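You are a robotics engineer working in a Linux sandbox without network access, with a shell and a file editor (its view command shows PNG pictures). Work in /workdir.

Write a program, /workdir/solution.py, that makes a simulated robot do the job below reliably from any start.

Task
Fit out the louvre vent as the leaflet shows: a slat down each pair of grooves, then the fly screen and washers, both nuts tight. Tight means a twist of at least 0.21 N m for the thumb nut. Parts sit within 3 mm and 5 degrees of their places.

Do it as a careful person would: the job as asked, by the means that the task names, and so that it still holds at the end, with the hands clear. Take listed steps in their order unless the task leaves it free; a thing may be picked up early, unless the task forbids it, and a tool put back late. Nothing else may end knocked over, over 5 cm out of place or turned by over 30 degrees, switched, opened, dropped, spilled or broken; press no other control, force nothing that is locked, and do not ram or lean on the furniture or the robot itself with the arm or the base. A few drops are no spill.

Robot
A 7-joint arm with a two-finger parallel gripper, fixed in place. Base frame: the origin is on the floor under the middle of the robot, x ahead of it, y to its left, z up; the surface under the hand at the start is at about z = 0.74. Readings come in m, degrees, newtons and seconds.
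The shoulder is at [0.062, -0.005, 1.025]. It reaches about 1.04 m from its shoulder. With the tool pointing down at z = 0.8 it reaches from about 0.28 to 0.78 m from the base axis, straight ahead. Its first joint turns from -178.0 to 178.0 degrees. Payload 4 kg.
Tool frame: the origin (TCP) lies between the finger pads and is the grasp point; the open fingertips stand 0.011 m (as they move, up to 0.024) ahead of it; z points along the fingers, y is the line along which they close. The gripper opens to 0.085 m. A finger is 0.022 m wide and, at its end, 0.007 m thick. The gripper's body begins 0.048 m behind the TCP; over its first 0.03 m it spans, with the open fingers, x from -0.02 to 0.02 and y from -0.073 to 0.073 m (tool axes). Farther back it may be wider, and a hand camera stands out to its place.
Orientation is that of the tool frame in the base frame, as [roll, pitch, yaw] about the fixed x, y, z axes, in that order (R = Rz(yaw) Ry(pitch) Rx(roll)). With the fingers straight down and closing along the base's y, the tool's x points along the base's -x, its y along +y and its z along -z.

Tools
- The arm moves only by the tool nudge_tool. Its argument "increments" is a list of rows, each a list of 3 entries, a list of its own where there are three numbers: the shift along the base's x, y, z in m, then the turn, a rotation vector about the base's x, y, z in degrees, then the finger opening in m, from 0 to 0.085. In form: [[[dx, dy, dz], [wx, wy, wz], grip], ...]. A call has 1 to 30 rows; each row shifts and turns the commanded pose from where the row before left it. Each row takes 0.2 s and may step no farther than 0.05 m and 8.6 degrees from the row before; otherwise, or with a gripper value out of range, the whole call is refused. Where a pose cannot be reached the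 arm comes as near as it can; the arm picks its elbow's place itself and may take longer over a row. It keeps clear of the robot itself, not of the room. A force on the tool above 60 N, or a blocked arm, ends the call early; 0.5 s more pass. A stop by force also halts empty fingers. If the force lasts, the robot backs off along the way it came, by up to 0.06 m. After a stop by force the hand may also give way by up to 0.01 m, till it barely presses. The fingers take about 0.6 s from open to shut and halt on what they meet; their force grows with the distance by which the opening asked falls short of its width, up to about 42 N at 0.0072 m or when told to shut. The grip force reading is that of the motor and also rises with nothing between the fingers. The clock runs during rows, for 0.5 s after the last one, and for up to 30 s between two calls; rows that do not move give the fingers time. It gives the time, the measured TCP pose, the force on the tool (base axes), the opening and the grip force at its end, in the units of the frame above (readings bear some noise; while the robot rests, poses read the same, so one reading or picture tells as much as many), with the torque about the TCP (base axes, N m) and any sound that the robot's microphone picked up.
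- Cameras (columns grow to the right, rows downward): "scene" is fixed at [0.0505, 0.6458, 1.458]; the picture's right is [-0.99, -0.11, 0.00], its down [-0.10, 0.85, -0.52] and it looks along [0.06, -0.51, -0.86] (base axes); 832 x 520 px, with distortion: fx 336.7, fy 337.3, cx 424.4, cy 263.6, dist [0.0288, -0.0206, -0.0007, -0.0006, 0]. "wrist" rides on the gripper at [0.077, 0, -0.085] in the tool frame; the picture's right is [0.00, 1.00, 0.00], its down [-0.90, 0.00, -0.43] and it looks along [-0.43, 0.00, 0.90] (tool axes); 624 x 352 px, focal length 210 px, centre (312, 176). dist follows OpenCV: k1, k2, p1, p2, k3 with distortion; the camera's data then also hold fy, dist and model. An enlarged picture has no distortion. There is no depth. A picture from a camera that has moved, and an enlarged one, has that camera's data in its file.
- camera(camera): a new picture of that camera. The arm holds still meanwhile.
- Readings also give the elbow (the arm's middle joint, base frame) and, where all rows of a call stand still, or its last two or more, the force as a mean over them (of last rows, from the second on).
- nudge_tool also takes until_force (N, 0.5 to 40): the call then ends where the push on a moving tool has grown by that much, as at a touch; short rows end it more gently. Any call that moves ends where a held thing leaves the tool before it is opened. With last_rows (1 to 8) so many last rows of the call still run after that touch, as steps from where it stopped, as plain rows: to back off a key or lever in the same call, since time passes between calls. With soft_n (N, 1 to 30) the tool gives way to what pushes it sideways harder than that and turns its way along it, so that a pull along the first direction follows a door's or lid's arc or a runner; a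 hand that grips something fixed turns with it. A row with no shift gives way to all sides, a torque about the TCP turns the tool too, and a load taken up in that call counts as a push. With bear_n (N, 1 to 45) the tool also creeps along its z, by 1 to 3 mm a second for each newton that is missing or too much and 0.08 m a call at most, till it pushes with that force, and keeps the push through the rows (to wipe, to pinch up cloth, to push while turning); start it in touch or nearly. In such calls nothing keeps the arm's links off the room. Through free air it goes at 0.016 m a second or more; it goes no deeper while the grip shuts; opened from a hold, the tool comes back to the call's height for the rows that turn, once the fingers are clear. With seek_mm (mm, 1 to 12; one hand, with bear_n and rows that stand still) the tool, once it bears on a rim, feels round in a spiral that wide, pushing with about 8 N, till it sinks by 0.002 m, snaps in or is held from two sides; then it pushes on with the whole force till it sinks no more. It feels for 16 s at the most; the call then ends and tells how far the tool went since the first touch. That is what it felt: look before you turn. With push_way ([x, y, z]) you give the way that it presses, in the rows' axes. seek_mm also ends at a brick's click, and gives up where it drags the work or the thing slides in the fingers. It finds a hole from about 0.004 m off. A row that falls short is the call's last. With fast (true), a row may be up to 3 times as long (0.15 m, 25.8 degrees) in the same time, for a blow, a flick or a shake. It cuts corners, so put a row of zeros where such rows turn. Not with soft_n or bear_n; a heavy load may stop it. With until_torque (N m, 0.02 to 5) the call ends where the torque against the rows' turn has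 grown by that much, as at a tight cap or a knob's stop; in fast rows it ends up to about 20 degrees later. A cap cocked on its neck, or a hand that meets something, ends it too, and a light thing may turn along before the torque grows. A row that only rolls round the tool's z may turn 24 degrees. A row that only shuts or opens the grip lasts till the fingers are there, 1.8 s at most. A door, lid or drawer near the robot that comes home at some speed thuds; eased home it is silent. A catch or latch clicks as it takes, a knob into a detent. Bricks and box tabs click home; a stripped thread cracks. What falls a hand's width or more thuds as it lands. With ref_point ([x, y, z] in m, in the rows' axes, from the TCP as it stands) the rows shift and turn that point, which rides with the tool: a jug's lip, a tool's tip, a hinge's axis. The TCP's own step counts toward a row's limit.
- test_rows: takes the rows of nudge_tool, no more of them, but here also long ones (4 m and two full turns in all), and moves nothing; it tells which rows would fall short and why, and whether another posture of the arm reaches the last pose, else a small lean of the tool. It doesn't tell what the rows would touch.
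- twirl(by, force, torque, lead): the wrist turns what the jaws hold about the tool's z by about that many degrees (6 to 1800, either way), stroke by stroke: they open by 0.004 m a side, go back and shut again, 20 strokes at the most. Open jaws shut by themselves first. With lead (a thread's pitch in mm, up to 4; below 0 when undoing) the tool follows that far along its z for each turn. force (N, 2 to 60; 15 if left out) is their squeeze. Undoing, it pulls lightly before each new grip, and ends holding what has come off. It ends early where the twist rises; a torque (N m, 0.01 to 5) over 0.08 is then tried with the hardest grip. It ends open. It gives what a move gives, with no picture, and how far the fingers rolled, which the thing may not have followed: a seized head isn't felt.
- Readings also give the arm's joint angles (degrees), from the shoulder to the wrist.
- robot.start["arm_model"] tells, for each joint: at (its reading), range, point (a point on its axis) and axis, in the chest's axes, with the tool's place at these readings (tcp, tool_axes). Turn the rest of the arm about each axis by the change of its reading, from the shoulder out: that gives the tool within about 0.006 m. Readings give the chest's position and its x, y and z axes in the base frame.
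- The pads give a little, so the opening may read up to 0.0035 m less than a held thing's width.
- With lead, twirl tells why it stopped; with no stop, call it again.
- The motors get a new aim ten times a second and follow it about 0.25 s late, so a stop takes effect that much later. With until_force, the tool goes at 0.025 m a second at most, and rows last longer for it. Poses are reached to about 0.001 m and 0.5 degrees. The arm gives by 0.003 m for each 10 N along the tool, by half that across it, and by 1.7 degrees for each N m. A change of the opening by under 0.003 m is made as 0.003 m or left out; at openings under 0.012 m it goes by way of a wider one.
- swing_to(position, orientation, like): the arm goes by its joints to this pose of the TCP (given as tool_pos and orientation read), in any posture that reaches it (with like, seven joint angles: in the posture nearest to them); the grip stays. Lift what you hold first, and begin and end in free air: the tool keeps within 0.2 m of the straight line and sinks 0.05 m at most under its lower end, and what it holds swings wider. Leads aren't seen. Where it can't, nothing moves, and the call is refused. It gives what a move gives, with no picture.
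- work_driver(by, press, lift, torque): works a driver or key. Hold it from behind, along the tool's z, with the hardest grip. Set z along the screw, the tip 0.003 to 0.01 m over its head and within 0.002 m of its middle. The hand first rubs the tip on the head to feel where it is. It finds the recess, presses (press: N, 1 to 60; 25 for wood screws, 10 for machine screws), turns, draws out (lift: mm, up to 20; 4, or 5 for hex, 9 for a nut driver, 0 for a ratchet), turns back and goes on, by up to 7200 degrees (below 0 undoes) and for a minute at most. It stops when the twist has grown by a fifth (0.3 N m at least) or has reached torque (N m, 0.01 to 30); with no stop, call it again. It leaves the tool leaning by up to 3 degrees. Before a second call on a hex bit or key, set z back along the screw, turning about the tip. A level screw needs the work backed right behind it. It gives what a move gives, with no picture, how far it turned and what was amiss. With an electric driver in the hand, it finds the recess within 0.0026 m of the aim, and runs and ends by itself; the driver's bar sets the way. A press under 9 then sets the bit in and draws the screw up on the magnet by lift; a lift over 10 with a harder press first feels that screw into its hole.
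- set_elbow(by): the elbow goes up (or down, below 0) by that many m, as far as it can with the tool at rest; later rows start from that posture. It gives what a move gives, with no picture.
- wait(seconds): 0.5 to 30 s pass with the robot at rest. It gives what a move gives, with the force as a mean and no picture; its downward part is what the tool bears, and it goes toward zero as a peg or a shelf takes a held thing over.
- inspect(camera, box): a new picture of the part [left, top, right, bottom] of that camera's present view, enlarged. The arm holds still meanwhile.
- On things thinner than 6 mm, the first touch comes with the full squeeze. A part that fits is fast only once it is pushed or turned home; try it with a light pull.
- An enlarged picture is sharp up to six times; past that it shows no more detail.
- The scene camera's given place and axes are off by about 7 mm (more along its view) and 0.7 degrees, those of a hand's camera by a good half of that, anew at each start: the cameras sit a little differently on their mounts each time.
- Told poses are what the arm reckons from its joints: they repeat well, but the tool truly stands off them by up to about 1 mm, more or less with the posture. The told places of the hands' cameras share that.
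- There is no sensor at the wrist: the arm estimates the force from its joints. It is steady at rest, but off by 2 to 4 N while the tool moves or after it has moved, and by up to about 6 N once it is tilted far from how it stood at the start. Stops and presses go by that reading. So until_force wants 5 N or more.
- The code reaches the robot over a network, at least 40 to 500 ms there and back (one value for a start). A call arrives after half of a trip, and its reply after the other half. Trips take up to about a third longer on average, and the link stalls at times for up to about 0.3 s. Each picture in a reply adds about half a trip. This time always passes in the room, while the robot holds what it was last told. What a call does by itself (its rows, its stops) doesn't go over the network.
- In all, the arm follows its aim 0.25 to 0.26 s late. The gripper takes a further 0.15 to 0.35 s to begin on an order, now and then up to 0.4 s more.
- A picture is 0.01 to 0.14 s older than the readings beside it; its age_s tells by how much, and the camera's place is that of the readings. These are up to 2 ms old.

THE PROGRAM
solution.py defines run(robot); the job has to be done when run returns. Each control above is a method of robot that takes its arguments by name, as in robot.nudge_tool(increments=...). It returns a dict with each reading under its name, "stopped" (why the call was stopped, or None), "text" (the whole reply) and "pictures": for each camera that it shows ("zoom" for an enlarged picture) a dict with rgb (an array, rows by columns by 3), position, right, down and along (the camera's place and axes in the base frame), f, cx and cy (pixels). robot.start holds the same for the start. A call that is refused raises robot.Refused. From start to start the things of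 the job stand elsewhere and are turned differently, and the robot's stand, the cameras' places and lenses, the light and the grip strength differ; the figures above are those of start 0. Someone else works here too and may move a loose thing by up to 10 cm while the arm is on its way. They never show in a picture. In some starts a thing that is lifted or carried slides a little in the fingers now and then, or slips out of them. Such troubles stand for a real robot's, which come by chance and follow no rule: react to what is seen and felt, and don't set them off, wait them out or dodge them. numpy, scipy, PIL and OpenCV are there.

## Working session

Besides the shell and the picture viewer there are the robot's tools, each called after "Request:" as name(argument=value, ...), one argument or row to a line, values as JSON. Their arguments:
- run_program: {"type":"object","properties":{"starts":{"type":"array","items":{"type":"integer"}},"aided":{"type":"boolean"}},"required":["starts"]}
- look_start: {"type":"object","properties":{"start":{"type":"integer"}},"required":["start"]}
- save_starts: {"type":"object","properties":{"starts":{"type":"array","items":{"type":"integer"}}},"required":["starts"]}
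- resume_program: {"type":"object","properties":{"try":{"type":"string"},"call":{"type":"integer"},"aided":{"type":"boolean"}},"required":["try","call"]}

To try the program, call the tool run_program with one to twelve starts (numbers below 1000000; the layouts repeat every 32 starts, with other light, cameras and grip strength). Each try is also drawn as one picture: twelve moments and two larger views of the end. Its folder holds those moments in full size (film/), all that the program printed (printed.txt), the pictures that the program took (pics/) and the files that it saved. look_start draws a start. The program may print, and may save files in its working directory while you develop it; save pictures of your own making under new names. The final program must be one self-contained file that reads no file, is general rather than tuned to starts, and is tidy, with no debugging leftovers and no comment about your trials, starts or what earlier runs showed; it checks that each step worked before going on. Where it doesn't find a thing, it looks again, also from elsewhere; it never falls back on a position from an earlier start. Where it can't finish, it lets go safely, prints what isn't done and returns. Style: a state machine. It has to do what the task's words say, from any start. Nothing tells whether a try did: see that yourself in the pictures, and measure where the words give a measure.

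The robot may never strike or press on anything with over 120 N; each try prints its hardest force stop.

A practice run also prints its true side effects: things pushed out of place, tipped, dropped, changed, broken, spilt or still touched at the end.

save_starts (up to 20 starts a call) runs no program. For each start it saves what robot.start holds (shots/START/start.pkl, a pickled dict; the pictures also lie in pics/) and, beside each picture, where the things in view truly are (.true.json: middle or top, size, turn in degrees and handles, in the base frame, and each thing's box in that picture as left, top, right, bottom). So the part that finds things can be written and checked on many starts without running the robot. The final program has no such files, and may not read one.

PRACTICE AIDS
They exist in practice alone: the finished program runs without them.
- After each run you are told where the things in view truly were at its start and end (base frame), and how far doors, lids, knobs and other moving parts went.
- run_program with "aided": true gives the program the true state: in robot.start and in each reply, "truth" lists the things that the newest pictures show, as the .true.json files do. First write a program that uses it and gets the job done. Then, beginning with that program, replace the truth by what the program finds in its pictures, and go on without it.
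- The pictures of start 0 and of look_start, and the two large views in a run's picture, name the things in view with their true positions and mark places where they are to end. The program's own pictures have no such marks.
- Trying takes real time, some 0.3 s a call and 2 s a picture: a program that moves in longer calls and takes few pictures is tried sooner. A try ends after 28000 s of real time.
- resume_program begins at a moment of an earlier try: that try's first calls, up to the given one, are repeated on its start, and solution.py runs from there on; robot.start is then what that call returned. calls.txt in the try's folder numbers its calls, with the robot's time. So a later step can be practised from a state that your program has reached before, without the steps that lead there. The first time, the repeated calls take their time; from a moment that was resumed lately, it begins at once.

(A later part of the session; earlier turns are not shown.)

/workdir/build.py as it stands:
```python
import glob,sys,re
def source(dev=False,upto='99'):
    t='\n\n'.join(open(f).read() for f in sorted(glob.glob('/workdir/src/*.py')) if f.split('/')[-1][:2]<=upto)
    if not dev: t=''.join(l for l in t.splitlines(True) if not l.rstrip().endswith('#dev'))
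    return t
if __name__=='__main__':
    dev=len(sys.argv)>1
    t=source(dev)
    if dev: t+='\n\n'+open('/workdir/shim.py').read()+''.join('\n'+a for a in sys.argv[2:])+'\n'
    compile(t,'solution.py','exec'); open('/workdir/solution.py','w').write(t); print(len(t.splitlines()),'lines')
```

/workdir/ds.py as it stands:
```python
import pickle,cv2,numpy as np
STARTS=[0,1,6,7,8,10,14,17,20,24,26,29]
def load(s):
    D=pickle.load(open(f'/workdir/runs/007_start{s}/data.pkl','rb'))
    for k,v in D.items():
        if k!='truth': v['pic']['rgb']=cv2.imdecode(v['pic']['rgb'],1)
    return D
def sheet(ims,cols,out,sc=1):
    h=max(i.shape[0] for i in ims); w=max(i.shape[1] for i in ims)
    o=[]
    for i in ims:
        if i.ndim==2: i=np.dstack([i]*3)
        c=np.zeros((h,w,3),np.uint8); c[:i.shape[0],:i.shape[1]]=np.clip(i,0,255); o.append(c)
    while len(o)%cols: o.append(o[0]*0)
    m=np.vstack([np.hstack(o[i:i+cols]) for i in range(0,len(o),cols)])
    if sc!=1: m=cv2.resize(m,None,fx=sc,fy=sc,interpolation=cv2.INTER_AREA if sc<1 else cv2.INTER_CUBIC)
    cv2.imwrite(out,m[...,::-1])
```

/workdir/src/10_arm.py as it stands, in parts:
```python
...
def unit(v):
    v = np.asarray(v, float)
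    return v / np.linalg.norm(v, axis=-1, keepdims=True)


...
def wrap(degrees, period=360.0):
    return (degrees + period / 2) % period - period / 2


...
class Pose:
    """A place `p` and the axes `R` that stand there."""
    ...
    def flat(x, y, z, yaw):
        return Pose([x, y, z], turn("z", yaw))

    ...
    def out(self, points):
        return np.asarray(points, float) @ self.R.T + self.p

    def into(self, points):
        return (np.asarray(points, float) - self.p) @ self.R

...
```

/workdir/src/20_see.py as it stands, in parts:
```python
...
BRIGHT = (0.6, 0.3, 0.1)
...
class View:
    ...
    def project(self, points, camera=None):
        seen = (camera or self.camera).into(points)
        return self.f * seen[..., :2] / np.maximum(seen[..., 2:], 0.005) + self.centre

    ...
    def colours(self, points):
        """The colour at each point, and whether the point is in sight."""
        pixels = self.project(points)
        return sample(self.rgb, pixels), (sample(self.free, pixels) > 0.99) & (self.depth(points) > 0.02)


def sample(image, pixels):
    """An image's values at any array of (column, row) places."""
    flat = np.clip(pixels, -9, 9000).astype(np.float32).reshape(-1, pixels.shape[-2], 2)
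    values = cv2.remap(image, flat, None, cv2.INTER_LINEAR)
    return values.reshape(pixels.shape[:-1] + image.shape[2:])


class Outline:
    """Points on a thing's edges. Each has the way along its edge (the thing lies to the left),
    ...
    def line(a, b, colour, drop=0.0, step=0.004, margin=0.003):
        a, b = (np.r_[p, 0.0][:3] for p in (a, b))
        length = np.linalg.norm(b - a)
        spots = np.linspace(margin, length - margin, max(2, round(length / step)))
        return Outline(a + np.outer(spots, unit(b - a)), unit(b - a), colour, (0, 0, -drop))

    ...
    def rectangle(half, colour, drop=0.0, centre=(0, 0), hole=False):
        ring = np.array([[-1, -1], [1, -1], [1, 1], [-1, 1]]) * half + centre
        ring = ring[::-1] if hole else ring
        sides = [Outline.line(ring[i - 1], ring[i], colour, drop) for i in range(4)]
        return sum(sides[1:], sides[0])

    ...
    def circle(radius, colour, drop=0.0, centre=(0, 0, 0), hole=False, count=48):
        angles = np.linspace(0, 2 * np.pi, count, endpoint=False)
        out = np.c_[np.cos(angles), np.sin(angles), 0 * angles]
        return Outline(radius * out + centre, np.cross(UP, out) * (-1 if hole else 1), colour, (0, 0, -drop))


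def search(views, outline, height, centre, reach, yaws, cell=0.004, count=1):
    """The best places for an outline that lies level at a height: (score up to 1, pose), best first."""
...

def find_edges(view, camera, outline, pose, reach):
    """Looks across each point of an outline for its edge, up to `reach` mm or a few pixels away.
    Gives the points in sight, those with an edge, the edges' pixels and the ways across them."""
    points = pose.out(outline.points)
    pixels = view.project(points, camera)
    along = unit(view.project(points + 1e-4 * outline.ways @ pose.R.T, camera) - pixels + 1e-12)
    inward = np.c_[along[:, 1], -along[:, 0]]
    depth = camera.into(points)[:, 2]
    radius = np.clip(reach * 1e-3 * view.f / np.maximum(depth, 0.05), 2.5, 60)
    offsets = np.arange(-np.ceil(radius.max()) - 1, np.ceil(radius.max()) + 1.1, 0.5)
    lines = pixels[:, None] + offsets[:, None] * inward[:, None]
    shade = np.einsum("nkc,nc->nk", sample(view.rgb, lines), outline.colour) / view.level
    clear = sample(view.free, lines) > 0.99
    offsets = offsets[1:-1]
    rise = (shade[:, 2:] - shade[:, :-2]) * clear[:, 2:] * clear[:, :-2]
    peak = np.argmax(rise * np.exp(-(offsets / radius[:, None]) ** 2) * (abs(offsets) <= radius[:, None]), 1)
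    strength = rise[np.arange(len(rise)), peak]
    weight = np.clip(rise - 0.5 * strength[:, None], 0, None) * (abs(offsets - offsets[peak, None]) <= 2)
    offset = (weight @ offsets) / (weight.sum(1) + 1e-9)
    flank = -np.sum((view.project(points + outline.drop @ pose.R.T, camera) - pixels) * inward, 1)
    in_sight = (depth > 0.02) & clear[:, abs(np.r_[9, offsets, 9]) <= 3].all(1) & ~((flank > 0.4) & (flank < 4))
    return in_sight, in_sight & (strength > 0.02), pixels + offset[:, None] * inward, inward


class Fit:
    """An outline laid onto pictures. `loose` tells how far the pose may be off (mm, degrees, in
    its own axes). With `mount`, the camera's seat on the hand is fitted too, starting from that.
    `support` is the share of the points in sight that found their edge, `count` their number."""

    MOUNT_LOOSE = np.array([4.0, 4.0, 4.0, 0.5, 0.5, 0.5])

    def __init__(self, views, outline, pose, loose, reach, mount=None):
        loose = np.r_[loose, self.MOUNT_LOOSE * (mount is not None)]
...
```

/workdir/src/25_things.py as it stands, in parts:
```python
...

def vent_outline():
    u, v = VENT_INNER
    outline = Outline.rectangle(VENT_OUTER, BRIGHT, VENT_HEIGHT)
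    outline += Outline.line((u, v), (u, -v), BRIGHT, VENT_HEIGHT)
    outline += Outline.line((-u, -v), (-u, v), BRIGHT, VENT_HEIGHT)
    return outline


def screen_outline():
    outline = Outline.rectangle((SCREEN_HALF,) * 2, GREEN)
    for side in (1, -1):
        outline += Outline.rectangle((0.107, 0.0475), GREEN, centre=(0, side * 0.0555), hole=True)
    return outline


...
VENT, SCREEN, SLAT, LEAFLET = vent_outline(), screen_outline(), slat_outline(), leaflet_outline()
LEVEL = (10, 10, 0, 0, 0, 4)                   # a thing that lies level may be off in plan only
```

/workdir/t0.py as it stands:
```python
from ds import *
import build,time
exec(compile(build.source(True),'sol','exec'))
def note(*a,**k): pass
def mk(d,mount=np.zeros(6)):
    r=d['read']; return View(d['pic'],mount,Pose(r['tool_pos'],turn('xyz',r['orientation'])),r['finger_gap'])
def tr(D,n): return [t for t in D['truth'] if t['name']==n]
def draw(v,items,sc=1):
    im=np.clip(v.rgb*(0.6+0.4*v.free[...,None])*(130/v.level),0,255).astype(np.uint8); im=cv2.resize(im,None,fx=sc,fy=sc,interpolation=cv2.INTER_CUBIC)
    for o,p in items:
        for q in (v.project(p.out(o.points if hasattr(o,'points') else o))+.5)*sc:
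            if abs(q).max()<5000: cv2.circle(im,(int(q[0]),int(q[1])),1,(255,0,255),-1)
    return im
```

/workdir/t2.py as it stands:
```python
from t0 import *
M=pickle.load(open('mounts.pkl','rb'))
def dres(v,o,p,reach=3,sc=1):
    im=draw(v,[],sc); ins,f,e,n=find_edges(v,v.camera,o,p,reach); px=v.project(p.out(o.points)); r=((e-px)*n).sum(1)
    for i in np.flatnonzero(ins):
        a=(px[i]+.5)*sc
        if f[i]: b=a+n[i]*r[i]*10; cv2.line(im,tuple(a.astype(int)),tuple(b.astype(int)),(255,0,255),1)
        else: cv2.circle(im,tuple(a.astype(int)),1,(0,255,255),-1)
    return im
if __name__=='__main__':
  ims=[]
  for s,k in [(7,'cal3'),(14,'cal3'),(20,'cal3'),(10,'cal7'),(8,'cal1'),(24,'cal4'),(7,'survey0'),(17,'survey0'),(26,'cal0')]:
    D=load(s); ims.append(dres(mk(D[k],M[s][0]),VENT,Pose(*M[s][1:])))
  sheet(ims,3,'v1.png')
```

View /workdir/v1.png

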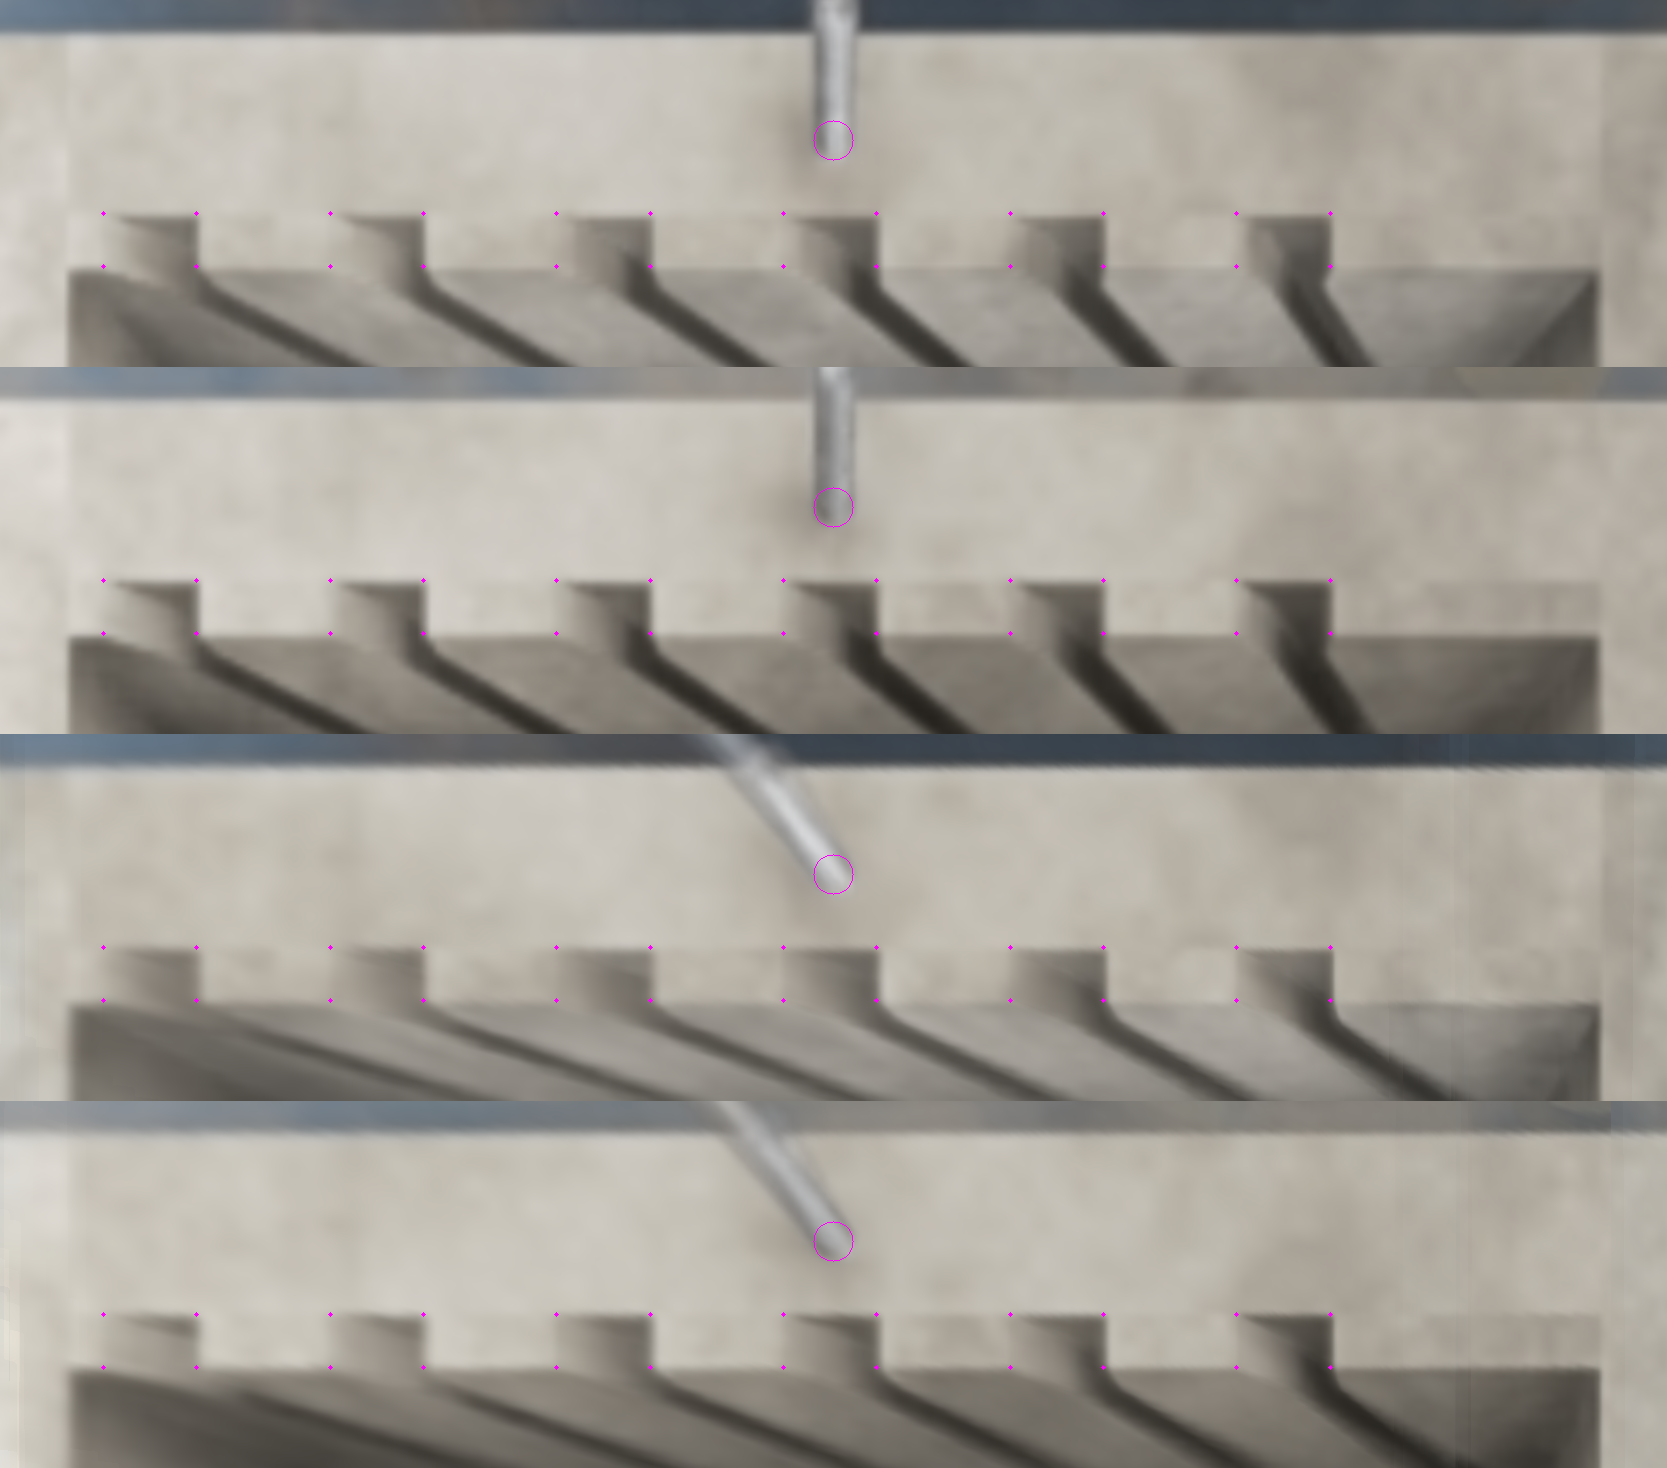

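```bash
cd /workdir; python - <<'E'
import re
p='src/20_see.py'; t=open(p).read()
a=t.index('def find_edges'); b=t.index('class Fit')
t=t[:a]+'''def find_edges(view, camera, outline, pose, reach):
    """Looks across each point of an outline for its edge, up to `reach` mm or a few pixels away.
    Gives the points in sight, those with an edge, the edges' pixels and the ways across them."""
    points = pose.out(outline.points)
    pixels = view.project(points, camera)
    along = unit(view.project(points + 1e-4 * outline.ways @ pose.R.T, camera) - pixels + 1e-12)
    inward = np.c_[along[:, 1], -along[:, 0]]
    flank = np.sum((pixels - view.project(points + outline.drop @ pose.R.T, camera)) * inward, 1)
    depth = camera.into(points)[:, 2]
    radius = np.clip(reach * 1e-3 * view.f / np.maximum(depth, 0.05), 2.5, 60)[:, None]
    offsets = np.arange(-np.ceil(radius.max()) - 4, np.ceil(radius.max()) + 4.1, 0.5)
    lines = pixels[:, None] + offsets[:, None] * inward[:, None]
    shade = np.einsum("nkc,nc->nk", sample(view.rgb, lines), outline.colour) / view.level
    clear = sample(view.free, lines) > 0.99
    rise = np.gradient(shade, axis=1) * 4
    rise[flank > 4] = abs(rise[flank > 4])             # a lit side face may outshine the top
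    trend = np.minimum(np.roll(rise, 6, 1), np.roll(rise, -6, 1))
    rise = (rise - np.maximum(trend, 0)) * clear
    peak = np.argmax(rise * np.exp(-(offsets / radius) ** 2) * (abs(offsets) <= radius), 1)
    strength = rise[np.arange(len(rise)), peak]
    weight = np.clip(rise - 0.5 * strength[:, None], 0, None) * (abs(offsets - offsets[peak, None]) <= 2)
    offset = (weight @ offsets) / (weight.sum(1) + 1e-9)
    in_sight = (depth > 0.02) & clear[:, abs(offsets) <= 3].all(1) & ~((flank > 0.4) & (flank <= 4))
    return in_sight, in_sight & (strength > 0.03), pixels + offset[:, None] * inward, inward


'''+t[b:]
open(p,'w').write(t)
p='src/25_things.py'; t=open(p).read()
a=t.index('def vent_outline'); b=t.index('def screen_outline')
t=t[:a]+'''def vent_outline():
    """The top face: its rim, its opening and the grooves' mouths."""
    u, v = VENT_INNER
    edges = [((u, v), (u, -v)), ((-u, -v), (-u, v))]
    left = []
    for start, end in zip(GROOVE_U + 0.0073, np.r_[GROOVE_U[1:] - 0.0073, u]):
        left += [((start - 0.008, GROOVE_END), (start, GROOVE_END)), ((start, GROOVE_END), (start, v)),
                 ((start, v), (end, v))]
    edges += left + [((b[0], -b[1]), (a[0], -a[1])) for a, b in left]
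    return sum((Outline.line(a, b, BRIGHT, VENT_HEIGHT) for a, b in edges),
               Outline.rectangle(VENT_OUTER, BRIGHT, VENT_HEIGHT))


'''+t[b:]
open(p,'w').write(t)
E
cat > t1.py <<'E'
from t0 import *
import sys
G=float(sys.argv[1])
ims=[]; M={}; Z=[]; E=[]
for s in STARTS:
    D=load(s); t=time.time()
    for k in D:
        if k!='truth': r=D[k]['pic']['rgb'].astype(float); m=np.median(r); D[k]['pic']['rgb']=m+((r/m)**G-1)*m/G
    if s==10: D.pop('cal7')
    vs=[mk(D[k]) for k in D if k.startswith('survey')]
    c=search(vs,VENT,.795,(0.45,0),0.55,np.arange(-90,90,2),count=3)
    T=tr(D,'louvre frame')[0]
    f=Fit(vs,VENT,c[0][1],LEVEL,10)
    cv=[mk(D[k]) for k in D if k.startswith('cal')]
    g=Fit(cv+vs,VENT,f.pose,(10,10,10,0,0,4),12,np.zeros(6)); g=Fit(cv+vs,VENT,g.pose,(10,10,10,0,0,4),3,g.mount); M[s]=(g.mount,g.pose.p,g.pose.R)
    print(s,[round(float(a),2) for a,_ in c],'sup',round(f.support,2),'cal',len(cv),np.round((g.pose.p-[*T['centre'][:2],.795])*1e3,1),round(wrap(g.pose.yaw-T['yaw']-90),2),'m',g.mount.round(2),round(g.support,2),'t',round(time.time()-t,1),end=' | ')
    e=[]
    for k in D:
        if k.startswith('cal'):
            h=Fit([mk(D[k],g.mount)],VENT,g.pose,LEVEL,4); e.append((h.pose.p-g.pose.p)[:2]*1e3)
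    print(np.abs(e).max(0).round(1)); E+=e; Z.append(g.pose.p[2]-.795)
print('rms',np.sqrt(np.mean(np.square(E),0)),'z',np.mean(Z),np.std(Z))
pickle.dump(M,open('mounts.pkl','wb'))
E
python t1.py 2.0; python t1.py 1
```

```text
0 [0.52, 0.34, 0.33] sup 0.84 cal 7 [-1.1  0.3  0.3] 0.04 m [-3.23 -1.9   1.04  0.21  0.12 -0.06] 0.99 t 2.4 | [0.1 0.2]
1 [0.54, 0.32, 0.31] sup 0.42 cal 8 [-0.1  0.5  0.3] 0.11 m [ 1.97  2.17 -6.32 -0.05  0.07 -0.07] 0.99 t 2.2 | [0.3 0.2]
6 [0.41, 0.29, 0.29] sup 0.54 cal 6 [-0.5  1.1 -0.2] 0.06 m [-1.09 -4.42 -0.43  0.32  0.11 -0.35] 1.0 t 2.2 | [0.1 0.2]
7 [0.42, 0.3, 0.3] sup 0.82 cal 8 [-0.5  1.2  0.3] 0.04 m [ 1.58  3.9   0.49  0.1  -0.17  0.14] 0.91 t 2.0 | [0.2 3.3]
8 [0.57, 0.32, 0.27] sup 0.54 cal 7 [-1.5  1.2 -0.2] 0.25 m [ 0.3  -1.69  3.05 -0.05  0.23 -0.23] 0.99 t 2.3 | [0.2 0.7]
10 [0.58, 0.36, 0.33] sup 0.9 cal 7 [ 1.  -1.   0.4] 0.09 m [ 0.8   1.54  1.3  -0.09 -0.3  -0.  ] 0.97 t 2.3 | [0.8 1.6]
14 [0.5, 0.35, 0.34] sup 0.58 cal 8 [0.8 0.2 0.4] -0.1 m [-3.02 -2.05  5.72 -0.06 -0.06 -0.1 ] 0.93 t 2.0 | [0.2 0.6]
17 [0.37, 0.29, 0.28] sup 0.71 cal 7 [-1.   0.4  0.1] -0.03 m [-1.57  1.46  9.55 -0.08  0.16  0.06] 0.95 t 2.0 | [0.3 0.2]
20 [0.53, 0.3, 0.28] sup 0.55 cal 8 [ 1.  -0.3 -0.1] 0.02 m [ 0.67 -2.56 -0.51  0.44 -0.06 -0.43] 0.9 t 2.2 | [0.2 0.4]
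24 [0.55, 0.33, 0.29] sup 0.75 cal 7 [-0.3  0.9  0.3] 0.06 m [-0.89 -2.34 -5.27 -0.41  0.16  0.14] 0.99 t 2.1 | [0.2 0.5]
26 [0.73, 0.36, 0.32] sup 0.98 cal 8 [0.1 0.6 0.1] 0.12 m [ 0.08  1.31  2.38 -0.06 -0.22 -0.24] 0.97 t 2.2 | [0.4 0.8]
29 [0.42, 0.25, 0.24] sup 0.77 cal 7 [ 0.1 -0.2 -0.7] 0.09 m [ 3.54  1.56  4.24 -0.21 -0.08 -0.02] 0.9 t 2.1 | [0.4 0.8]
rms [0.18173527 0.45691561] z 9.499680565354847e-05 0.0002993194843240888
0 [0.5, 0.33, 0.31] sup 0.84 cal 7 [-1.1  0.3  0.4] 0.05 m [-3.28 -1.94  1.    0.2   0.13 -0.06] 0.99 t 2.1 | [0.1 0.2]
1 [0.52, 0.3, 0.3] sup 0.42 cal 8 [-0.1  0.5  0.3] 0.12 m [ 1.94  2.16 -6.33 -0.05  0.07 -0.07] 0.99 t 2.3 | [0.2 0.3]
6 [0.4, 0.3, 0.28] sup 0.55 cal 6 [-0.5  1.1  0. ] 0.07 m [-1.11 -4.35 -0.55  0.33  0.11 -0.35] 0.99 t 2.0 | [0.1 0.4]
7 [0.41, 0.29, 0.29] sup 0.73 cal 8 [-0.5  1.2  0.3] 0.05 m [ 1.53  3.86  0.59  0.1  -0.16  0.14] 0.9 t 2.0 | [0.3 3.4]
8 [0.56, 0.33, 0.27] sup 0.5 cal 7 [-1.5  1.2 -0.1] 0.27 m [ 0.3  -1.64  3.05 -0.03  0.23 -0.25] 0.96 t 2.0 | [0.2 0.4]
10 [0.56, 0.35, 0.33] sup 0.9 cal 7 [ 1.  -1.   0.4] 0.09 m [ 0.8   1.52  1.29 -0.1  -0.3  -0.  ] 0.96 t 2.0 | [0.8 1.6]
14 [0.49, 0.35, 0.33] sup 0.58 cal 8 [0.8 0.3 0.4] -0.1 m [-3.04 -2.06  5.73 -0.06 -0.06 -0.09] 0.92 t 2.0 | [0.2 0.7]
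17 [0.38, 0.31, 0.28] sup 0.68 cal 7 [-1.   0.4  0.1] -0.03 m [-1.58  1.44  9.53 -0.09  0.17  0.06] 0.93 t 1.9 | [0.3 0.2]
20 [0.53, 0.32, 0.3] sup 0.61 cal 8 [ 1.1 -0.2 -0.1] 0.02 m [ 0.55 -2.63 -0.37  0.42 -0.03 -0.42] 0.88 t 2.0 | [0.4 0.4]
24 [0.54, 0.33, 0.29] sup 0.75 cal 7 [-0.3  0.9  0.4] 0.07 m [-0.89 -2.3  -5.33 -0.41  0.16  0.14] 0.99 t 2.0 | [0.2 0.7]
26 [0.71, 0.35, 0.32] sup 0.97 cal 8 [0.1 0.5 0.2] 0.11 m [ 0.06  1.32  2.35 -0.07 -0.22 -0.22] 0.96 t 2.1 | [0.4 0.8]
29 [0.41, 0.25, 0.25] sup 0.72 cal 7 [ 0.1 -0.1 -0.6] 0.1 m [ 3.45  1.54  4.25 -0.22 -0.06 -0.03] 0.88 t 1.9 | [0.5 1.2]
rms [0.19172039 0.47966894] z 0.000153928939089674 0.0002783742870387117
```

```bash
cd /workdir; cat > t4.py <<'E'
from t2 import *
ims=[]
for s in STARTS:
    D=load(s); P=Pose(*M[s][1:]); o=[]
    for i in range(8):
        k=f'cal{i}'
        if k not in D: o.append('     -     '); continue
        v=mk(D[k],M[s][0]); h=Fit([v],VENT,P,LEVEL,4); e=P.into(h.pose.p)*1e3; o.append('%5.1f,%5.1f'%(e[0],e[1]))
        if abs(e).max()>0.75: ims.append(dres(v,VENT,P))
    print(s,*o,sep='\t')
sheet(ims,3,'v1.png')
E
python t4.py
```

```text
0	  0.1,  0.0	 -0.1,  0.1	  0.1,  0.2	 -0.0, -0.1	 -0.1, -0.0	     -     	  0.1,  0.1	 -0.1, -0.0
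1	  0.2, -0.1	 -0.2, -0.3	  0.2,  0.1	 -0.1, -0.1	  0.1,  0.1	 -0.2, -0.0	  0.2,  0.2	 -0.2, -0.0
6	 -0.0,  0.1	  0.1, -0.3	     -     	 -0.0, -0.1	  0.1, -0.0	     -     	 -0.0,  0.4	 -0.0,  0.1
7	  0.1, -0.0	  0.0, -0.6	 -0.1, -0.1	 -0.3, -0.1	 -0.2,  0.1	 -0.2,  0.0	 -0.0,  3.4	  0.2,  0.0
8	 -0.1,  0.3	  0.2, -0.1	  0.0,  0.2	 -0.1, -0.4	 -0.0, -0.4	     -     	 -0.1,  0.2	 -0.2,  0.3
10	 -0.1, -0.3	  0.1, -0.4	 -0.1,  0.1	 -0.2,  0.4	 -0.2, -0.3	 -0.2,  0.1	  0.6, -1.7	  0.8, -2.3
14	 -0.2, -0.3	 -0.0, -0.1	  0.2, -0.0	 -0.2,  0.3	  0.1,  0.3	 -0.1, -0.1	  0.2,  0.7	  0.1, -0.1
17	 -0.2,  0.0	  0.3, -0.0	 -0.1, -0.0	  0.0, -0.0	  0.1, -0.0	     -     	 -0.1,  0.1	  0.0,  0.2
20	 -0.0, -0.1	  0.3,  0.1	 -0.3, -0.0	 -0.3, -0.1	 -0.4,  0.1	 -0.2,  0.4	  0.1,  0.1	  0.2, -0.2
24	  0.2, -0.1	 -0.1, -0.7	 -0.2, -0.2	 -0.2,  0.1	  0.2,  0.1	     -     	 -0.1, -0.0	  0.2, -0.0
26	  0.4, -0.1	 -0.2, -0.0	  0.2,  0.6	  0.0, -0.3	  0.1, -0.2	 -0.2,  0.8	  0.2,  0.3	 -0.2,  0.1
29	 -0.1, -0.2	 -0.0, -1.2	  0.2,  0.3	 -0.0,  0.1	 -0.3, -0.3	     -     	  0.5,  0.4	 -0.2, -0.0
```

View /workdir/v1.png

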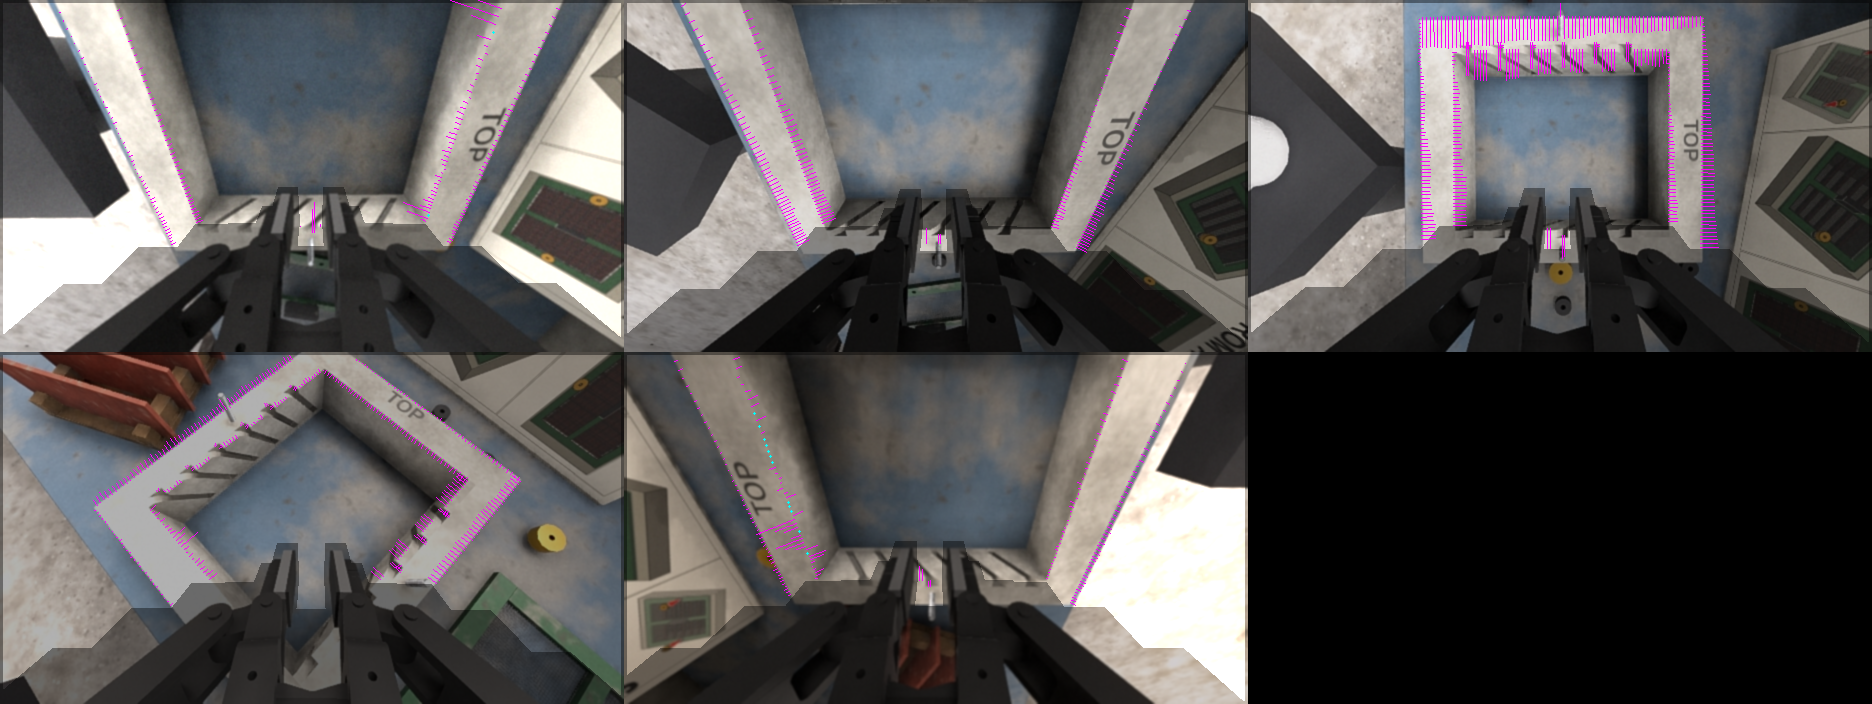

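```bash
cd /workdir; cat > t5.py <<'E'
from t2 import *
ims=[]
WASH=Outline.circle(.011,DARK); NUT=Outline.circle(.0147,YELLOW)
for s in STARTS:
    D=load(s); P=Pose(*M[s][1:]); m=M[s][0]; t=time.time()
    vs=[mk(D[k],m) for k in D if k.startswith('survey')]
    c=search(vs,SCREEN,.748,(0.45,0),0.75,np.arange(-90,90,2),count=3); T=tr(D,'fly screen')[0]
    f=Fit(vs,SCREEN,c[0][1],LEVEL,6); v=mk(D['screen'],m) if 'screen' in D else vs[0]; g=Fit([v],SCREEN,f.pose,LEVEL,4)
    print(s,'screen',[round(float(a),2) for a,_ in c],round(f.support,2),round(g.support,2),((g.pose.p-T['centre'])[:2]*1e3).round(1),round(wrap(g.pose.yaw-T['yaw']-90,180),1),end=' ')
    ims.append(dres(v,SCREEN,g.pose))
    c=search(vs,LEAFLET,.74,(0.45,0),0.6,np.arange(-180,180,2),count=3); T=tr(D,'leaflet')[0]
    f=Fit(vs,LEAFLET,c[0][1],LEVEL,8)
    print('leaflet',[round(float(a),2) for a,_ in c],round(f.support,2),(f.pose.into(T['centre'])*1e3).round(),round(wrap(f.pose.yaw-T['yaw']-90),1),end=' ')
    ims.append(draw(mk(D['survey0'],m),[(LEAFLET,f.pose)]))
    print(round(time.time()-t,1))
    if 'rack' in D:
        v=mk(D['rack'],m); T=tr(D,'louvre slat'); S=np.mean([t['centre'] for t in T],0)
        c=search([v],SLAT,.802,S,0.2,np.arange(-90,90,1),cell=.0015,count=9)
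        o=[]
        for sc,p in c:
            f=Fit([v],SLAT,p,LEVEL,2); tt=min(T,key=lambda t:np.linalg.norm(t['centre'][:2]-f.pose.p[:2]))
            o.append('%.2f/%.2f(%.1f,%.1f)'%(sc,f.support,*(f.pose.into(tt['centre'])[:2]*1e3)))
        print('    ',*o,round(time.time()-t,1))
        ims.append(draw(v,[(SLAT,p) for _,p in c[:6]]))
sheet(ims[:9],3,'v1.png')
E
python t5.py
```

```text
0 screen [0.38, 0.27, 0.23] 0.64 0.5 [-1.2  0.5] -0.2 leaflet [0.64, 0.57, 0.54] 0.95 [ 95.  -1. 133.] 0.5 7.1
     0.77/1.00(-0.2,-1.4) 0.73/0.98(0.2,-0.9) 0.70/1.00(-0.1,-1.1) 0.68/0.92(0.4,-1.0) 0.63/0.82(-16.8,-1.4) 0.63/0.80(-16.6,-1.1) 0.63/1.00(-0.2,-1.4) 0.60/1.00(0.0,-1.2) 0.60/1.00(0.8,-1.1) 11.5
1 screen [0.44, 0.28, 0.25] 0.66 0.51 [-0.4  0.1] 0.3 leaflet [0.62, 0.51, 0.5] 0.9 [ 93.  -2. 133.] 0.5 7.4
     0.72/1.00(-0.0,-0.2) 0.71/1.00(-0.0,-0.2) 0.70/1.00(0.5,-0.2) 0.69/1.00(-0.4,-0.2) 0.62/0.75(22.7,-0.3) 0.62/0.77(18.7,-0.2) 0.62/0.84(37.8,-0.2) 0.62/0.79(16.7,-0.2) 0.61/0.75(22.7,-0.1) 11.8
6 screen [0.48, 0.3, 0.27] 0.62 0.47 [-0.4  0.3] 0.4 leaflet [0.61, 0.44, 0.41] 0.81 [ 94.  -1. 133.] -0.5 7.3
     0.80/1.00(-0.5,-0.9) 0.80/1.00(-1.2,-0.7) 0.79/1.00(-0.6,-0.3) 0.78/0.99(-1.3,-0.0) 0.66/0.84(-24.3,-0.3) 0.65/0.78(-18.1,-0.9) 0.65/1.00(-1.3,-0.3) 0.64/1.00(-0.8,-0.7) 0.63/0.78(-28.0,-0.6) 11.7
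7 screen [0.39, 0.25, 0.24] 0.55 0.47 [-0.4  1.2] 0.4 leaflet [0.65, 0.52, 0.47] 0.88 [ 95.  -1. 133.] 0.2 7.2
     0.71/1.00(0.8,-0.4) 0.70/1.00(1.4,0.3) 0.67/0.87(15.7,-0.4) 0.67/0.97(1.9,-0.1) 0.63/0.79(17.6,0.3) 0.61/0.95(1.0,0.0) 0.60/1.00(1.0,-0.0) 0.59/0.96(1.8,0.3) 0.57/0.73(31.7,-0.4) 11.7
8 screen [0.32, 0.22, 0.21] 0.6 0.52 [-1.9  1.1] 0.1 leaflet [0.64, 0.6, 0.6] 0.38 [-726.  583.  133.] -87.8 7.0
     0.77/1.00(2.2,1.4) 0.73/0.93(0.8,0.9) 0.73/0.98(0.8,0.3) 0.72/1.00(1.4,1.3) 0.65/0.80(12.7,1.3) 0.61/0.75(25.6,1.3) 0.61/1.00(0.8,1.4) 0.61/0.83(0.7,1.3) 0.60/0.78(16.2,0.9) 11.2
10 screen [0.51, 0.3, 0.28] 0.56 0.48 [ 1.3 -1.5] 0.1 leaflet [0.63, 0.56, 0.55] 0.79 [750. 318. 133.] -79.7 7.5
     0.74/1.00(1.0,0.6) 0.74/1.00(1.1,0.8) 0.72/1.00(0.7,0.6) 0.71/0.99(1.0,0.4) 0.69/0.85(-11.8,0.6) 0.65/0.86(-15.7,0.6) 0.65/0.85(-36.8,0.6) 0.63/0.79(-15.4,0.4) 0.63/0.79(-26.3,0.4) 12.0
14 screen [0.45, 0.26, 0.25] 0.58 0.47 [0.6 0.5] -0.0 leaflet [0.68, 0.53, 0.53] 0.97 [ 92.   0. 133.] -0.5 7.5
     0.85/1.00(0.0,-0.8) 0.85/1.00(0.8,-1.4) 0.78/0.98(-0.1,-0.9) 0.75/0.99(0.7,-0.7) 0.67/0.86(17.2,-0.7) 0.66/1.00(0.2,-0.5) 0.65/0.98(0.6,-1.2) 0.64/0.76(22.0,-1.4) 0.64/0.80(27.0,-0.8) 12.2
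17 screen [0.34, 0.23, 0.23] 0.6 0.47 [-0.1 -0.1] 0.3 leaflet [0.67, 0.58, 0.57] 0.93 [ 94.   1. 133.] 0.3 8.2
     0.83/1.00(0.2,0.9) 0.78/1.00(0.4,0.6) 0.68/0.81(11.4,0.6) 0.68/0.80(11.1,0.9) 0.68/0.96(-0.3,1.4) 0.66/0.99(0.5,1.2) 0.65/0.75(22.6,0.9) 0.63/1.00(-0.1,1.7) 0.62/0.86(17.0,1.2) 13.1
20 screen [0.46, 0.28, 0.26] 0.61 0.49 [ 0.7 -0.8] -0.4 leaflet [0.65, 0.6, 0.59] 0.91 [ 94.   1. 133.] 0.3 8.1
     0.77/1.00(0.1,1.2) 0.73/0.99(0.2,1.7) 0.71/1.00(0.4,0.9) 0.66/0.98(0.4,1.0) 0.60/1.00(0.3,0.8) 0.60/0.75(-23.6,1.2) 0.60/1.00(0.4,0.6) 0.59/0.81(-8.6,1.7) 0.58/0.85(-18.1,0.6) 12.6
24 screen [0.49, 0.28, 0.28] 0.64 0.49 [-0.7  1.5] -0.2 leaflet [0.61, 0.57, 0.56] 0.9 [ 93.  -2. 133.] 0.3 7.8
     0.77/1.00(0.4,-0.3) 0.73/1.00(0.2,-0.2) 0.72/1.00(0.6,-0.3) 0.70/0.98(-0.6,-0.1) 0.66/0.80(13.6,-0.3) 0.64/0.80(11.6,-0.2) 0.60/0.78(36.7,-0.2) 0.59/1.00(0.6,-0.2) 0.59/1.00(-0.0,-0.2) 12.4
26 screen [0.5, 0.3, 0.29] 0.59 0.46 [-0.   0.4] -0.2 leaflet [0.61, 0.59, 0.58] 0.76 [ 615. -356.  133.] 93.1 7.6
     0.72/1.00(-0.5,-0.3) 0.72/1.00(-0.5,-0.1) 0.66/0.98(-0.6,-0.1) 0.66/0.97(-0.2,-1.2) 0.65/0.82(14.9,-0.1) 0.65/0.80(22.8,-0.1) 0.62/0.75(33.2,-0.1) 0.60/1.00(-0.6,0.1) 0.59/1.00(-25.2,-0.1) 12.2
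29 screen [0.31, 0.24, 0.17] 0.59 0.47 [-0.4 -0.8] 0.6 leaflet [0.66, 0.58, 0.55] 0.94 [ 96.   1. 133.] -0.2 7.4
     0.70/0.99(1.0,0.5) 0.68/0.92(-0.3,-0.6) 0.64/1.00(0.3,0.1) 0.61/0.95(0.5,-0.6) 0.60/0.68(-27.0,-0.6) 0.60/0.68(-17.7,-0.6) 0.60/0.79(-36.1,0.5) 0.58/0.86(-16.2,0.2) 0.58/0.98(-0.1,-0.2) 11.7
```

View /workdir/v1.png

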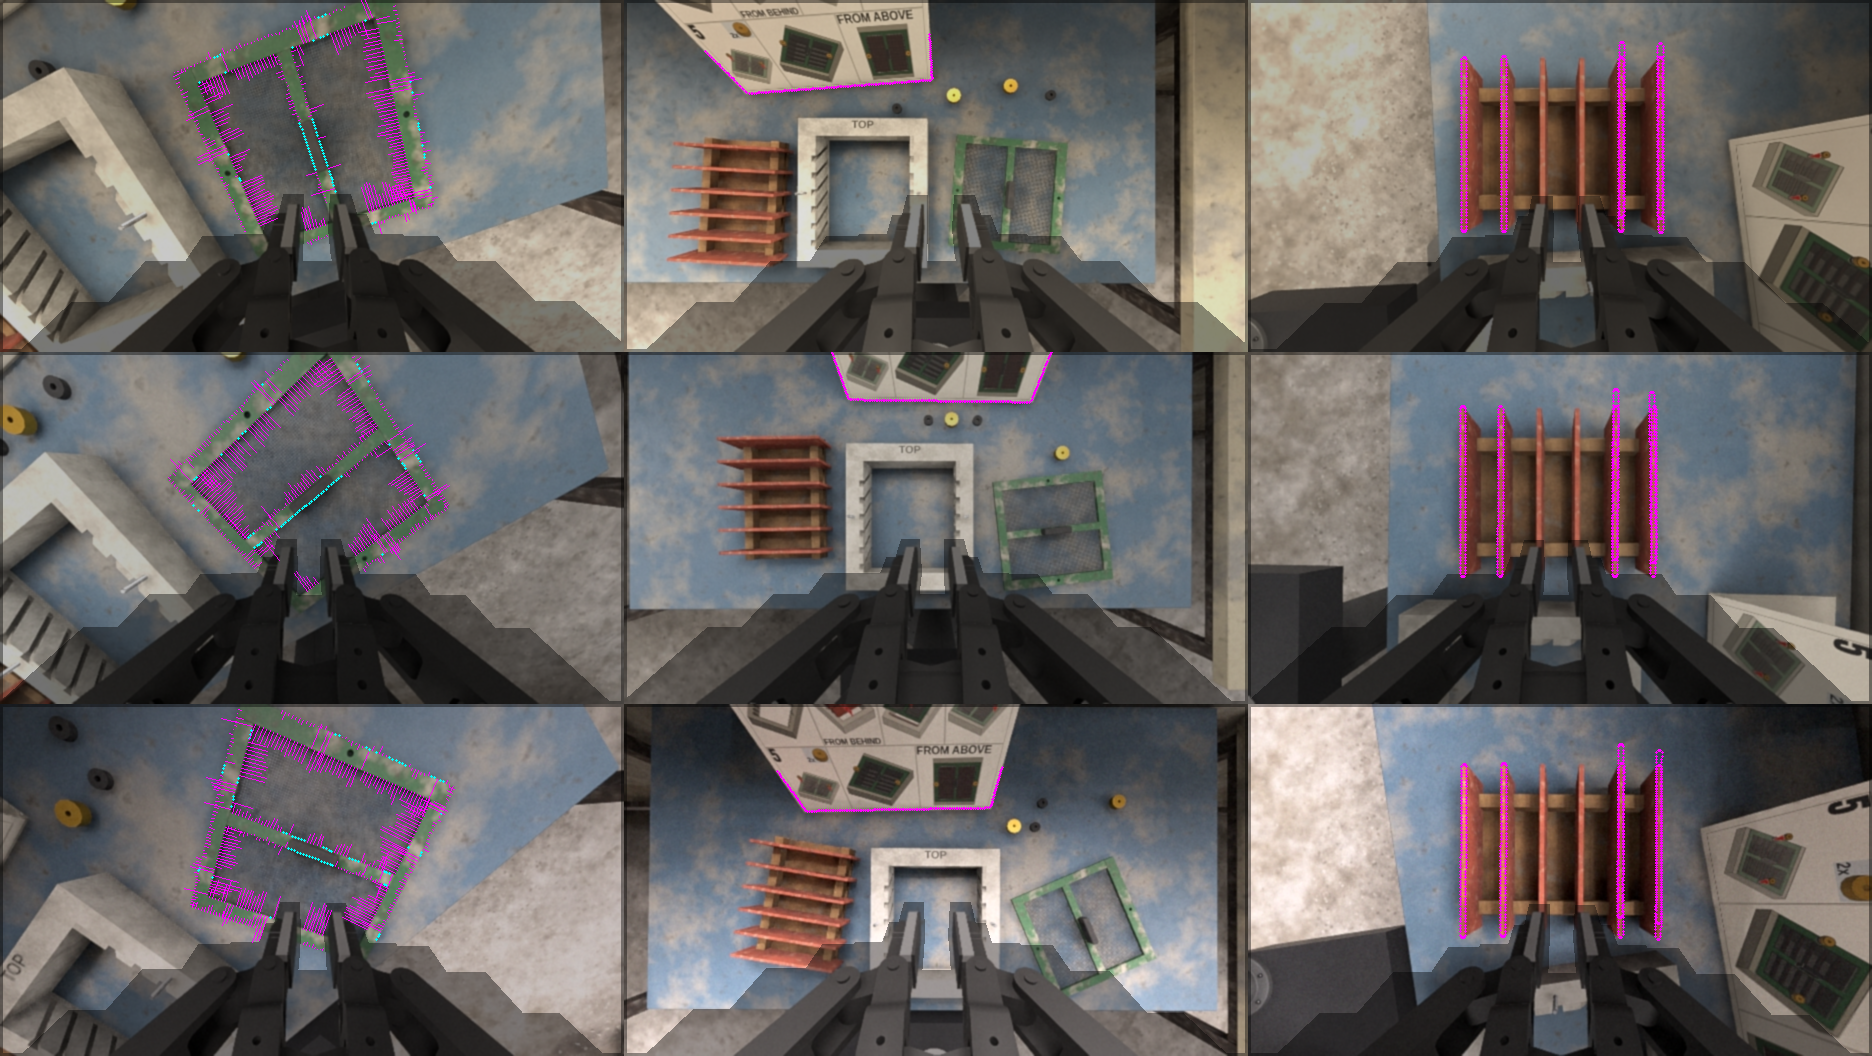

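```bash
cd /workdir; cat > t6.py <<'E'
from t2 import *
O=Outline.rectangle((.125,.125),GREEN)
U,V=np.meshgrid(np.arange(-.135,.135,.0003),np.arange(.135,-.135,-.0003))
acc=0;n=0
for s in STARTS:
    D=load(s); m=M[s][0]; T=tr(D,'fly screen')[0]
    if 'screen' not in D: continue
    v=mk(D['screen'],m); g=Fit([v],O,Pose.flat(*T['centre'][:2],.748,T['yaw']+90),LEVEL,4)
    for y in(0,180):
        P=g.pose*Pose.flat(0,0,0,y)
        c,ok=v.colours(P.out(np.dstack([U,V,0*U]))); c=c/np.median(c[ok])*120
        acc=acc+c*ok[...,None];n=n+ok[...,None]
im=acc/np.maximum(n,1); gr=im@np.array(GREEN)
pr=gr[150:380].mean(0); d=np.gradient(pr); print('x edges',[round(U[0,i]*1e3,1) for i in range(2,898) if abs(d[i])==abs(d[max(0,i-8):i+8]).max() and abs(d[i])>.6])
pr=gr[:,100:330].mean(1); d=np.gradient(pr); print('y edges',[round(V[i,0]*1e3,1) for i in range(2,898) if abs(d[i])==abs(d[max(0,i-8):i+8]).max() and abs(d[i])>.6])
WASH=Outline.circle(.011,DARK); NUT=Outline.circle(.0147,YELLOW)
ims=[]
for s in STARTS:
    D=load(s); m=M[s][0]; P=Pose(*M[s][1:]); t=time.time()
    vs=[mk(D[k],m) for k in D if k.startswith('parts')]+[mk(D['survey0'],m)]
    for o,z,nm in[(WASH,.748,'rubber washer'),(NUT,.756,'thumb nut')]:
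        c=search(vs,o,z,P.out([.15,-.15,0]),.5,[0],cell=.002,count=5)
        print(s,nm[:5],*['%.2f(%.0f)'%(sc,min(np.linalg.norm(t['centre'][:2]-p.p[:2]) for t in tr(D,nm))*1e3) for sc,p in c],end='  ')
    print(len(vs),round(time.time()-t,1))
    ims+=[cv2.resize(D[f'part{i}z']['pic']['rgb'][60:290,200:430],(150,150),interpolation=cv2.INTER_AREA) for i in range(4) if f'part{i}z' in D]
sheet(ims,6,'v2.png'); sheet([im.astype(np.uint8),cv2.imread('v2.png')[...,::-1]],2,'v1.png')
E
python t6.py
```

```text
x edges [np.float64(-124.8), np.float64(-104.7), np.float64(104.7), np.float64(125.1)]
y edges [np.float64(124.8), np.float64(101.1), np.float64(8.4), np.float64(-9.0), np.float64(-101.1), np.float64(-124.8)]
0 rubbe 0.67(5) 0.62(3) 0.60(434) 0.59(85) 0.59(422)  0 thumb 0.89(1) 0.88(2) 0.53(243) 0.53(413) 0.51(287)  4 0.4
1 rubbe 0.69(1) 0.68(1) 0.58(389) 0.57(379) 0.56(346)  1 thumb 0.90(0) 0.88(1) 0.56(357) 0.56(223) 0.53(387)  4 0.4
6 rubbe 0.66(6) 0.63(327) 0.62(479) 0.61(445) 0.58(239)  6 thumb 0.91(1) 0.89(3) 0.54(338) 0.53(258) 0.52(293)  4 0.4
7 rubbe 0.65(4) 0.64(6) 0.58(461) 0.53(225) 0.52(398)  7 thumb 0.88(1) 0.87(2) 0.51(399) 0.50(281) 0.48(44)  4 0.4
8 rubbe 0.73(3) 0.62(343) 0.61(5) 0.59(143) 0.55(324)  8 thumb 0.90(2) 0.82(0) 0.60(334) 0.59(502) 0.55(206)  4 0.4
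10 rubbe 0.67(467) 0.60(436) 0.58(187) 0.56(49) 0.54(231)  10 thumb 0.92(2) 0.48(158) 0.46(249) 0.46(529) 0.46(285)  4 0.4
14 rubbe 0.62(346) 0.62(6) 0.60(456) 0.60(318) 0.59(243)  14 thumb 0.89(1) 0.87(1) 0.56(507) 0.55(427) 0.54(495)  4 0.4
17 rubbe 0.73(2) 0.63(312) 0.63(250) 0.63(303) 0.61(461)  17 thumb 0.90(2) 0.89(1) 0.54(206) 0.51(411) 0.50(111)  4 0.4
20 rubbe 0.72(482) 0.69(1) 0.66(494) 0.65(4) 0.61(502)  20 thumb 0.86(2) 0.86(2) 0.63(551) 0.54(564) 0.52(551)  4 0.4
24 rubbe 0.71(381) 0.65(379) 0.61(2) 0.59(196) 0.59(390)  24 thumb 0.88(0) 0.84(1) 0.54(466) 0.51(484) 0.47(353)  4 0.3
26 rubbe 0.74(400) 0.62(1) 0.59(2) 0.55(539) 0.53(340)  26 thumb 0.90(1) 0.74(0) 0.50(183) 0.49(479) 0.49(328)  4 0.3
29 rubbe 0.71(458) 0.64(2) 0.61(4) 0.61(484) 0.60(481)  29 thumb 0.89(1) 0.81(2) 0.60(262) 0.50(110) 0.49(314)  4 0.4
```

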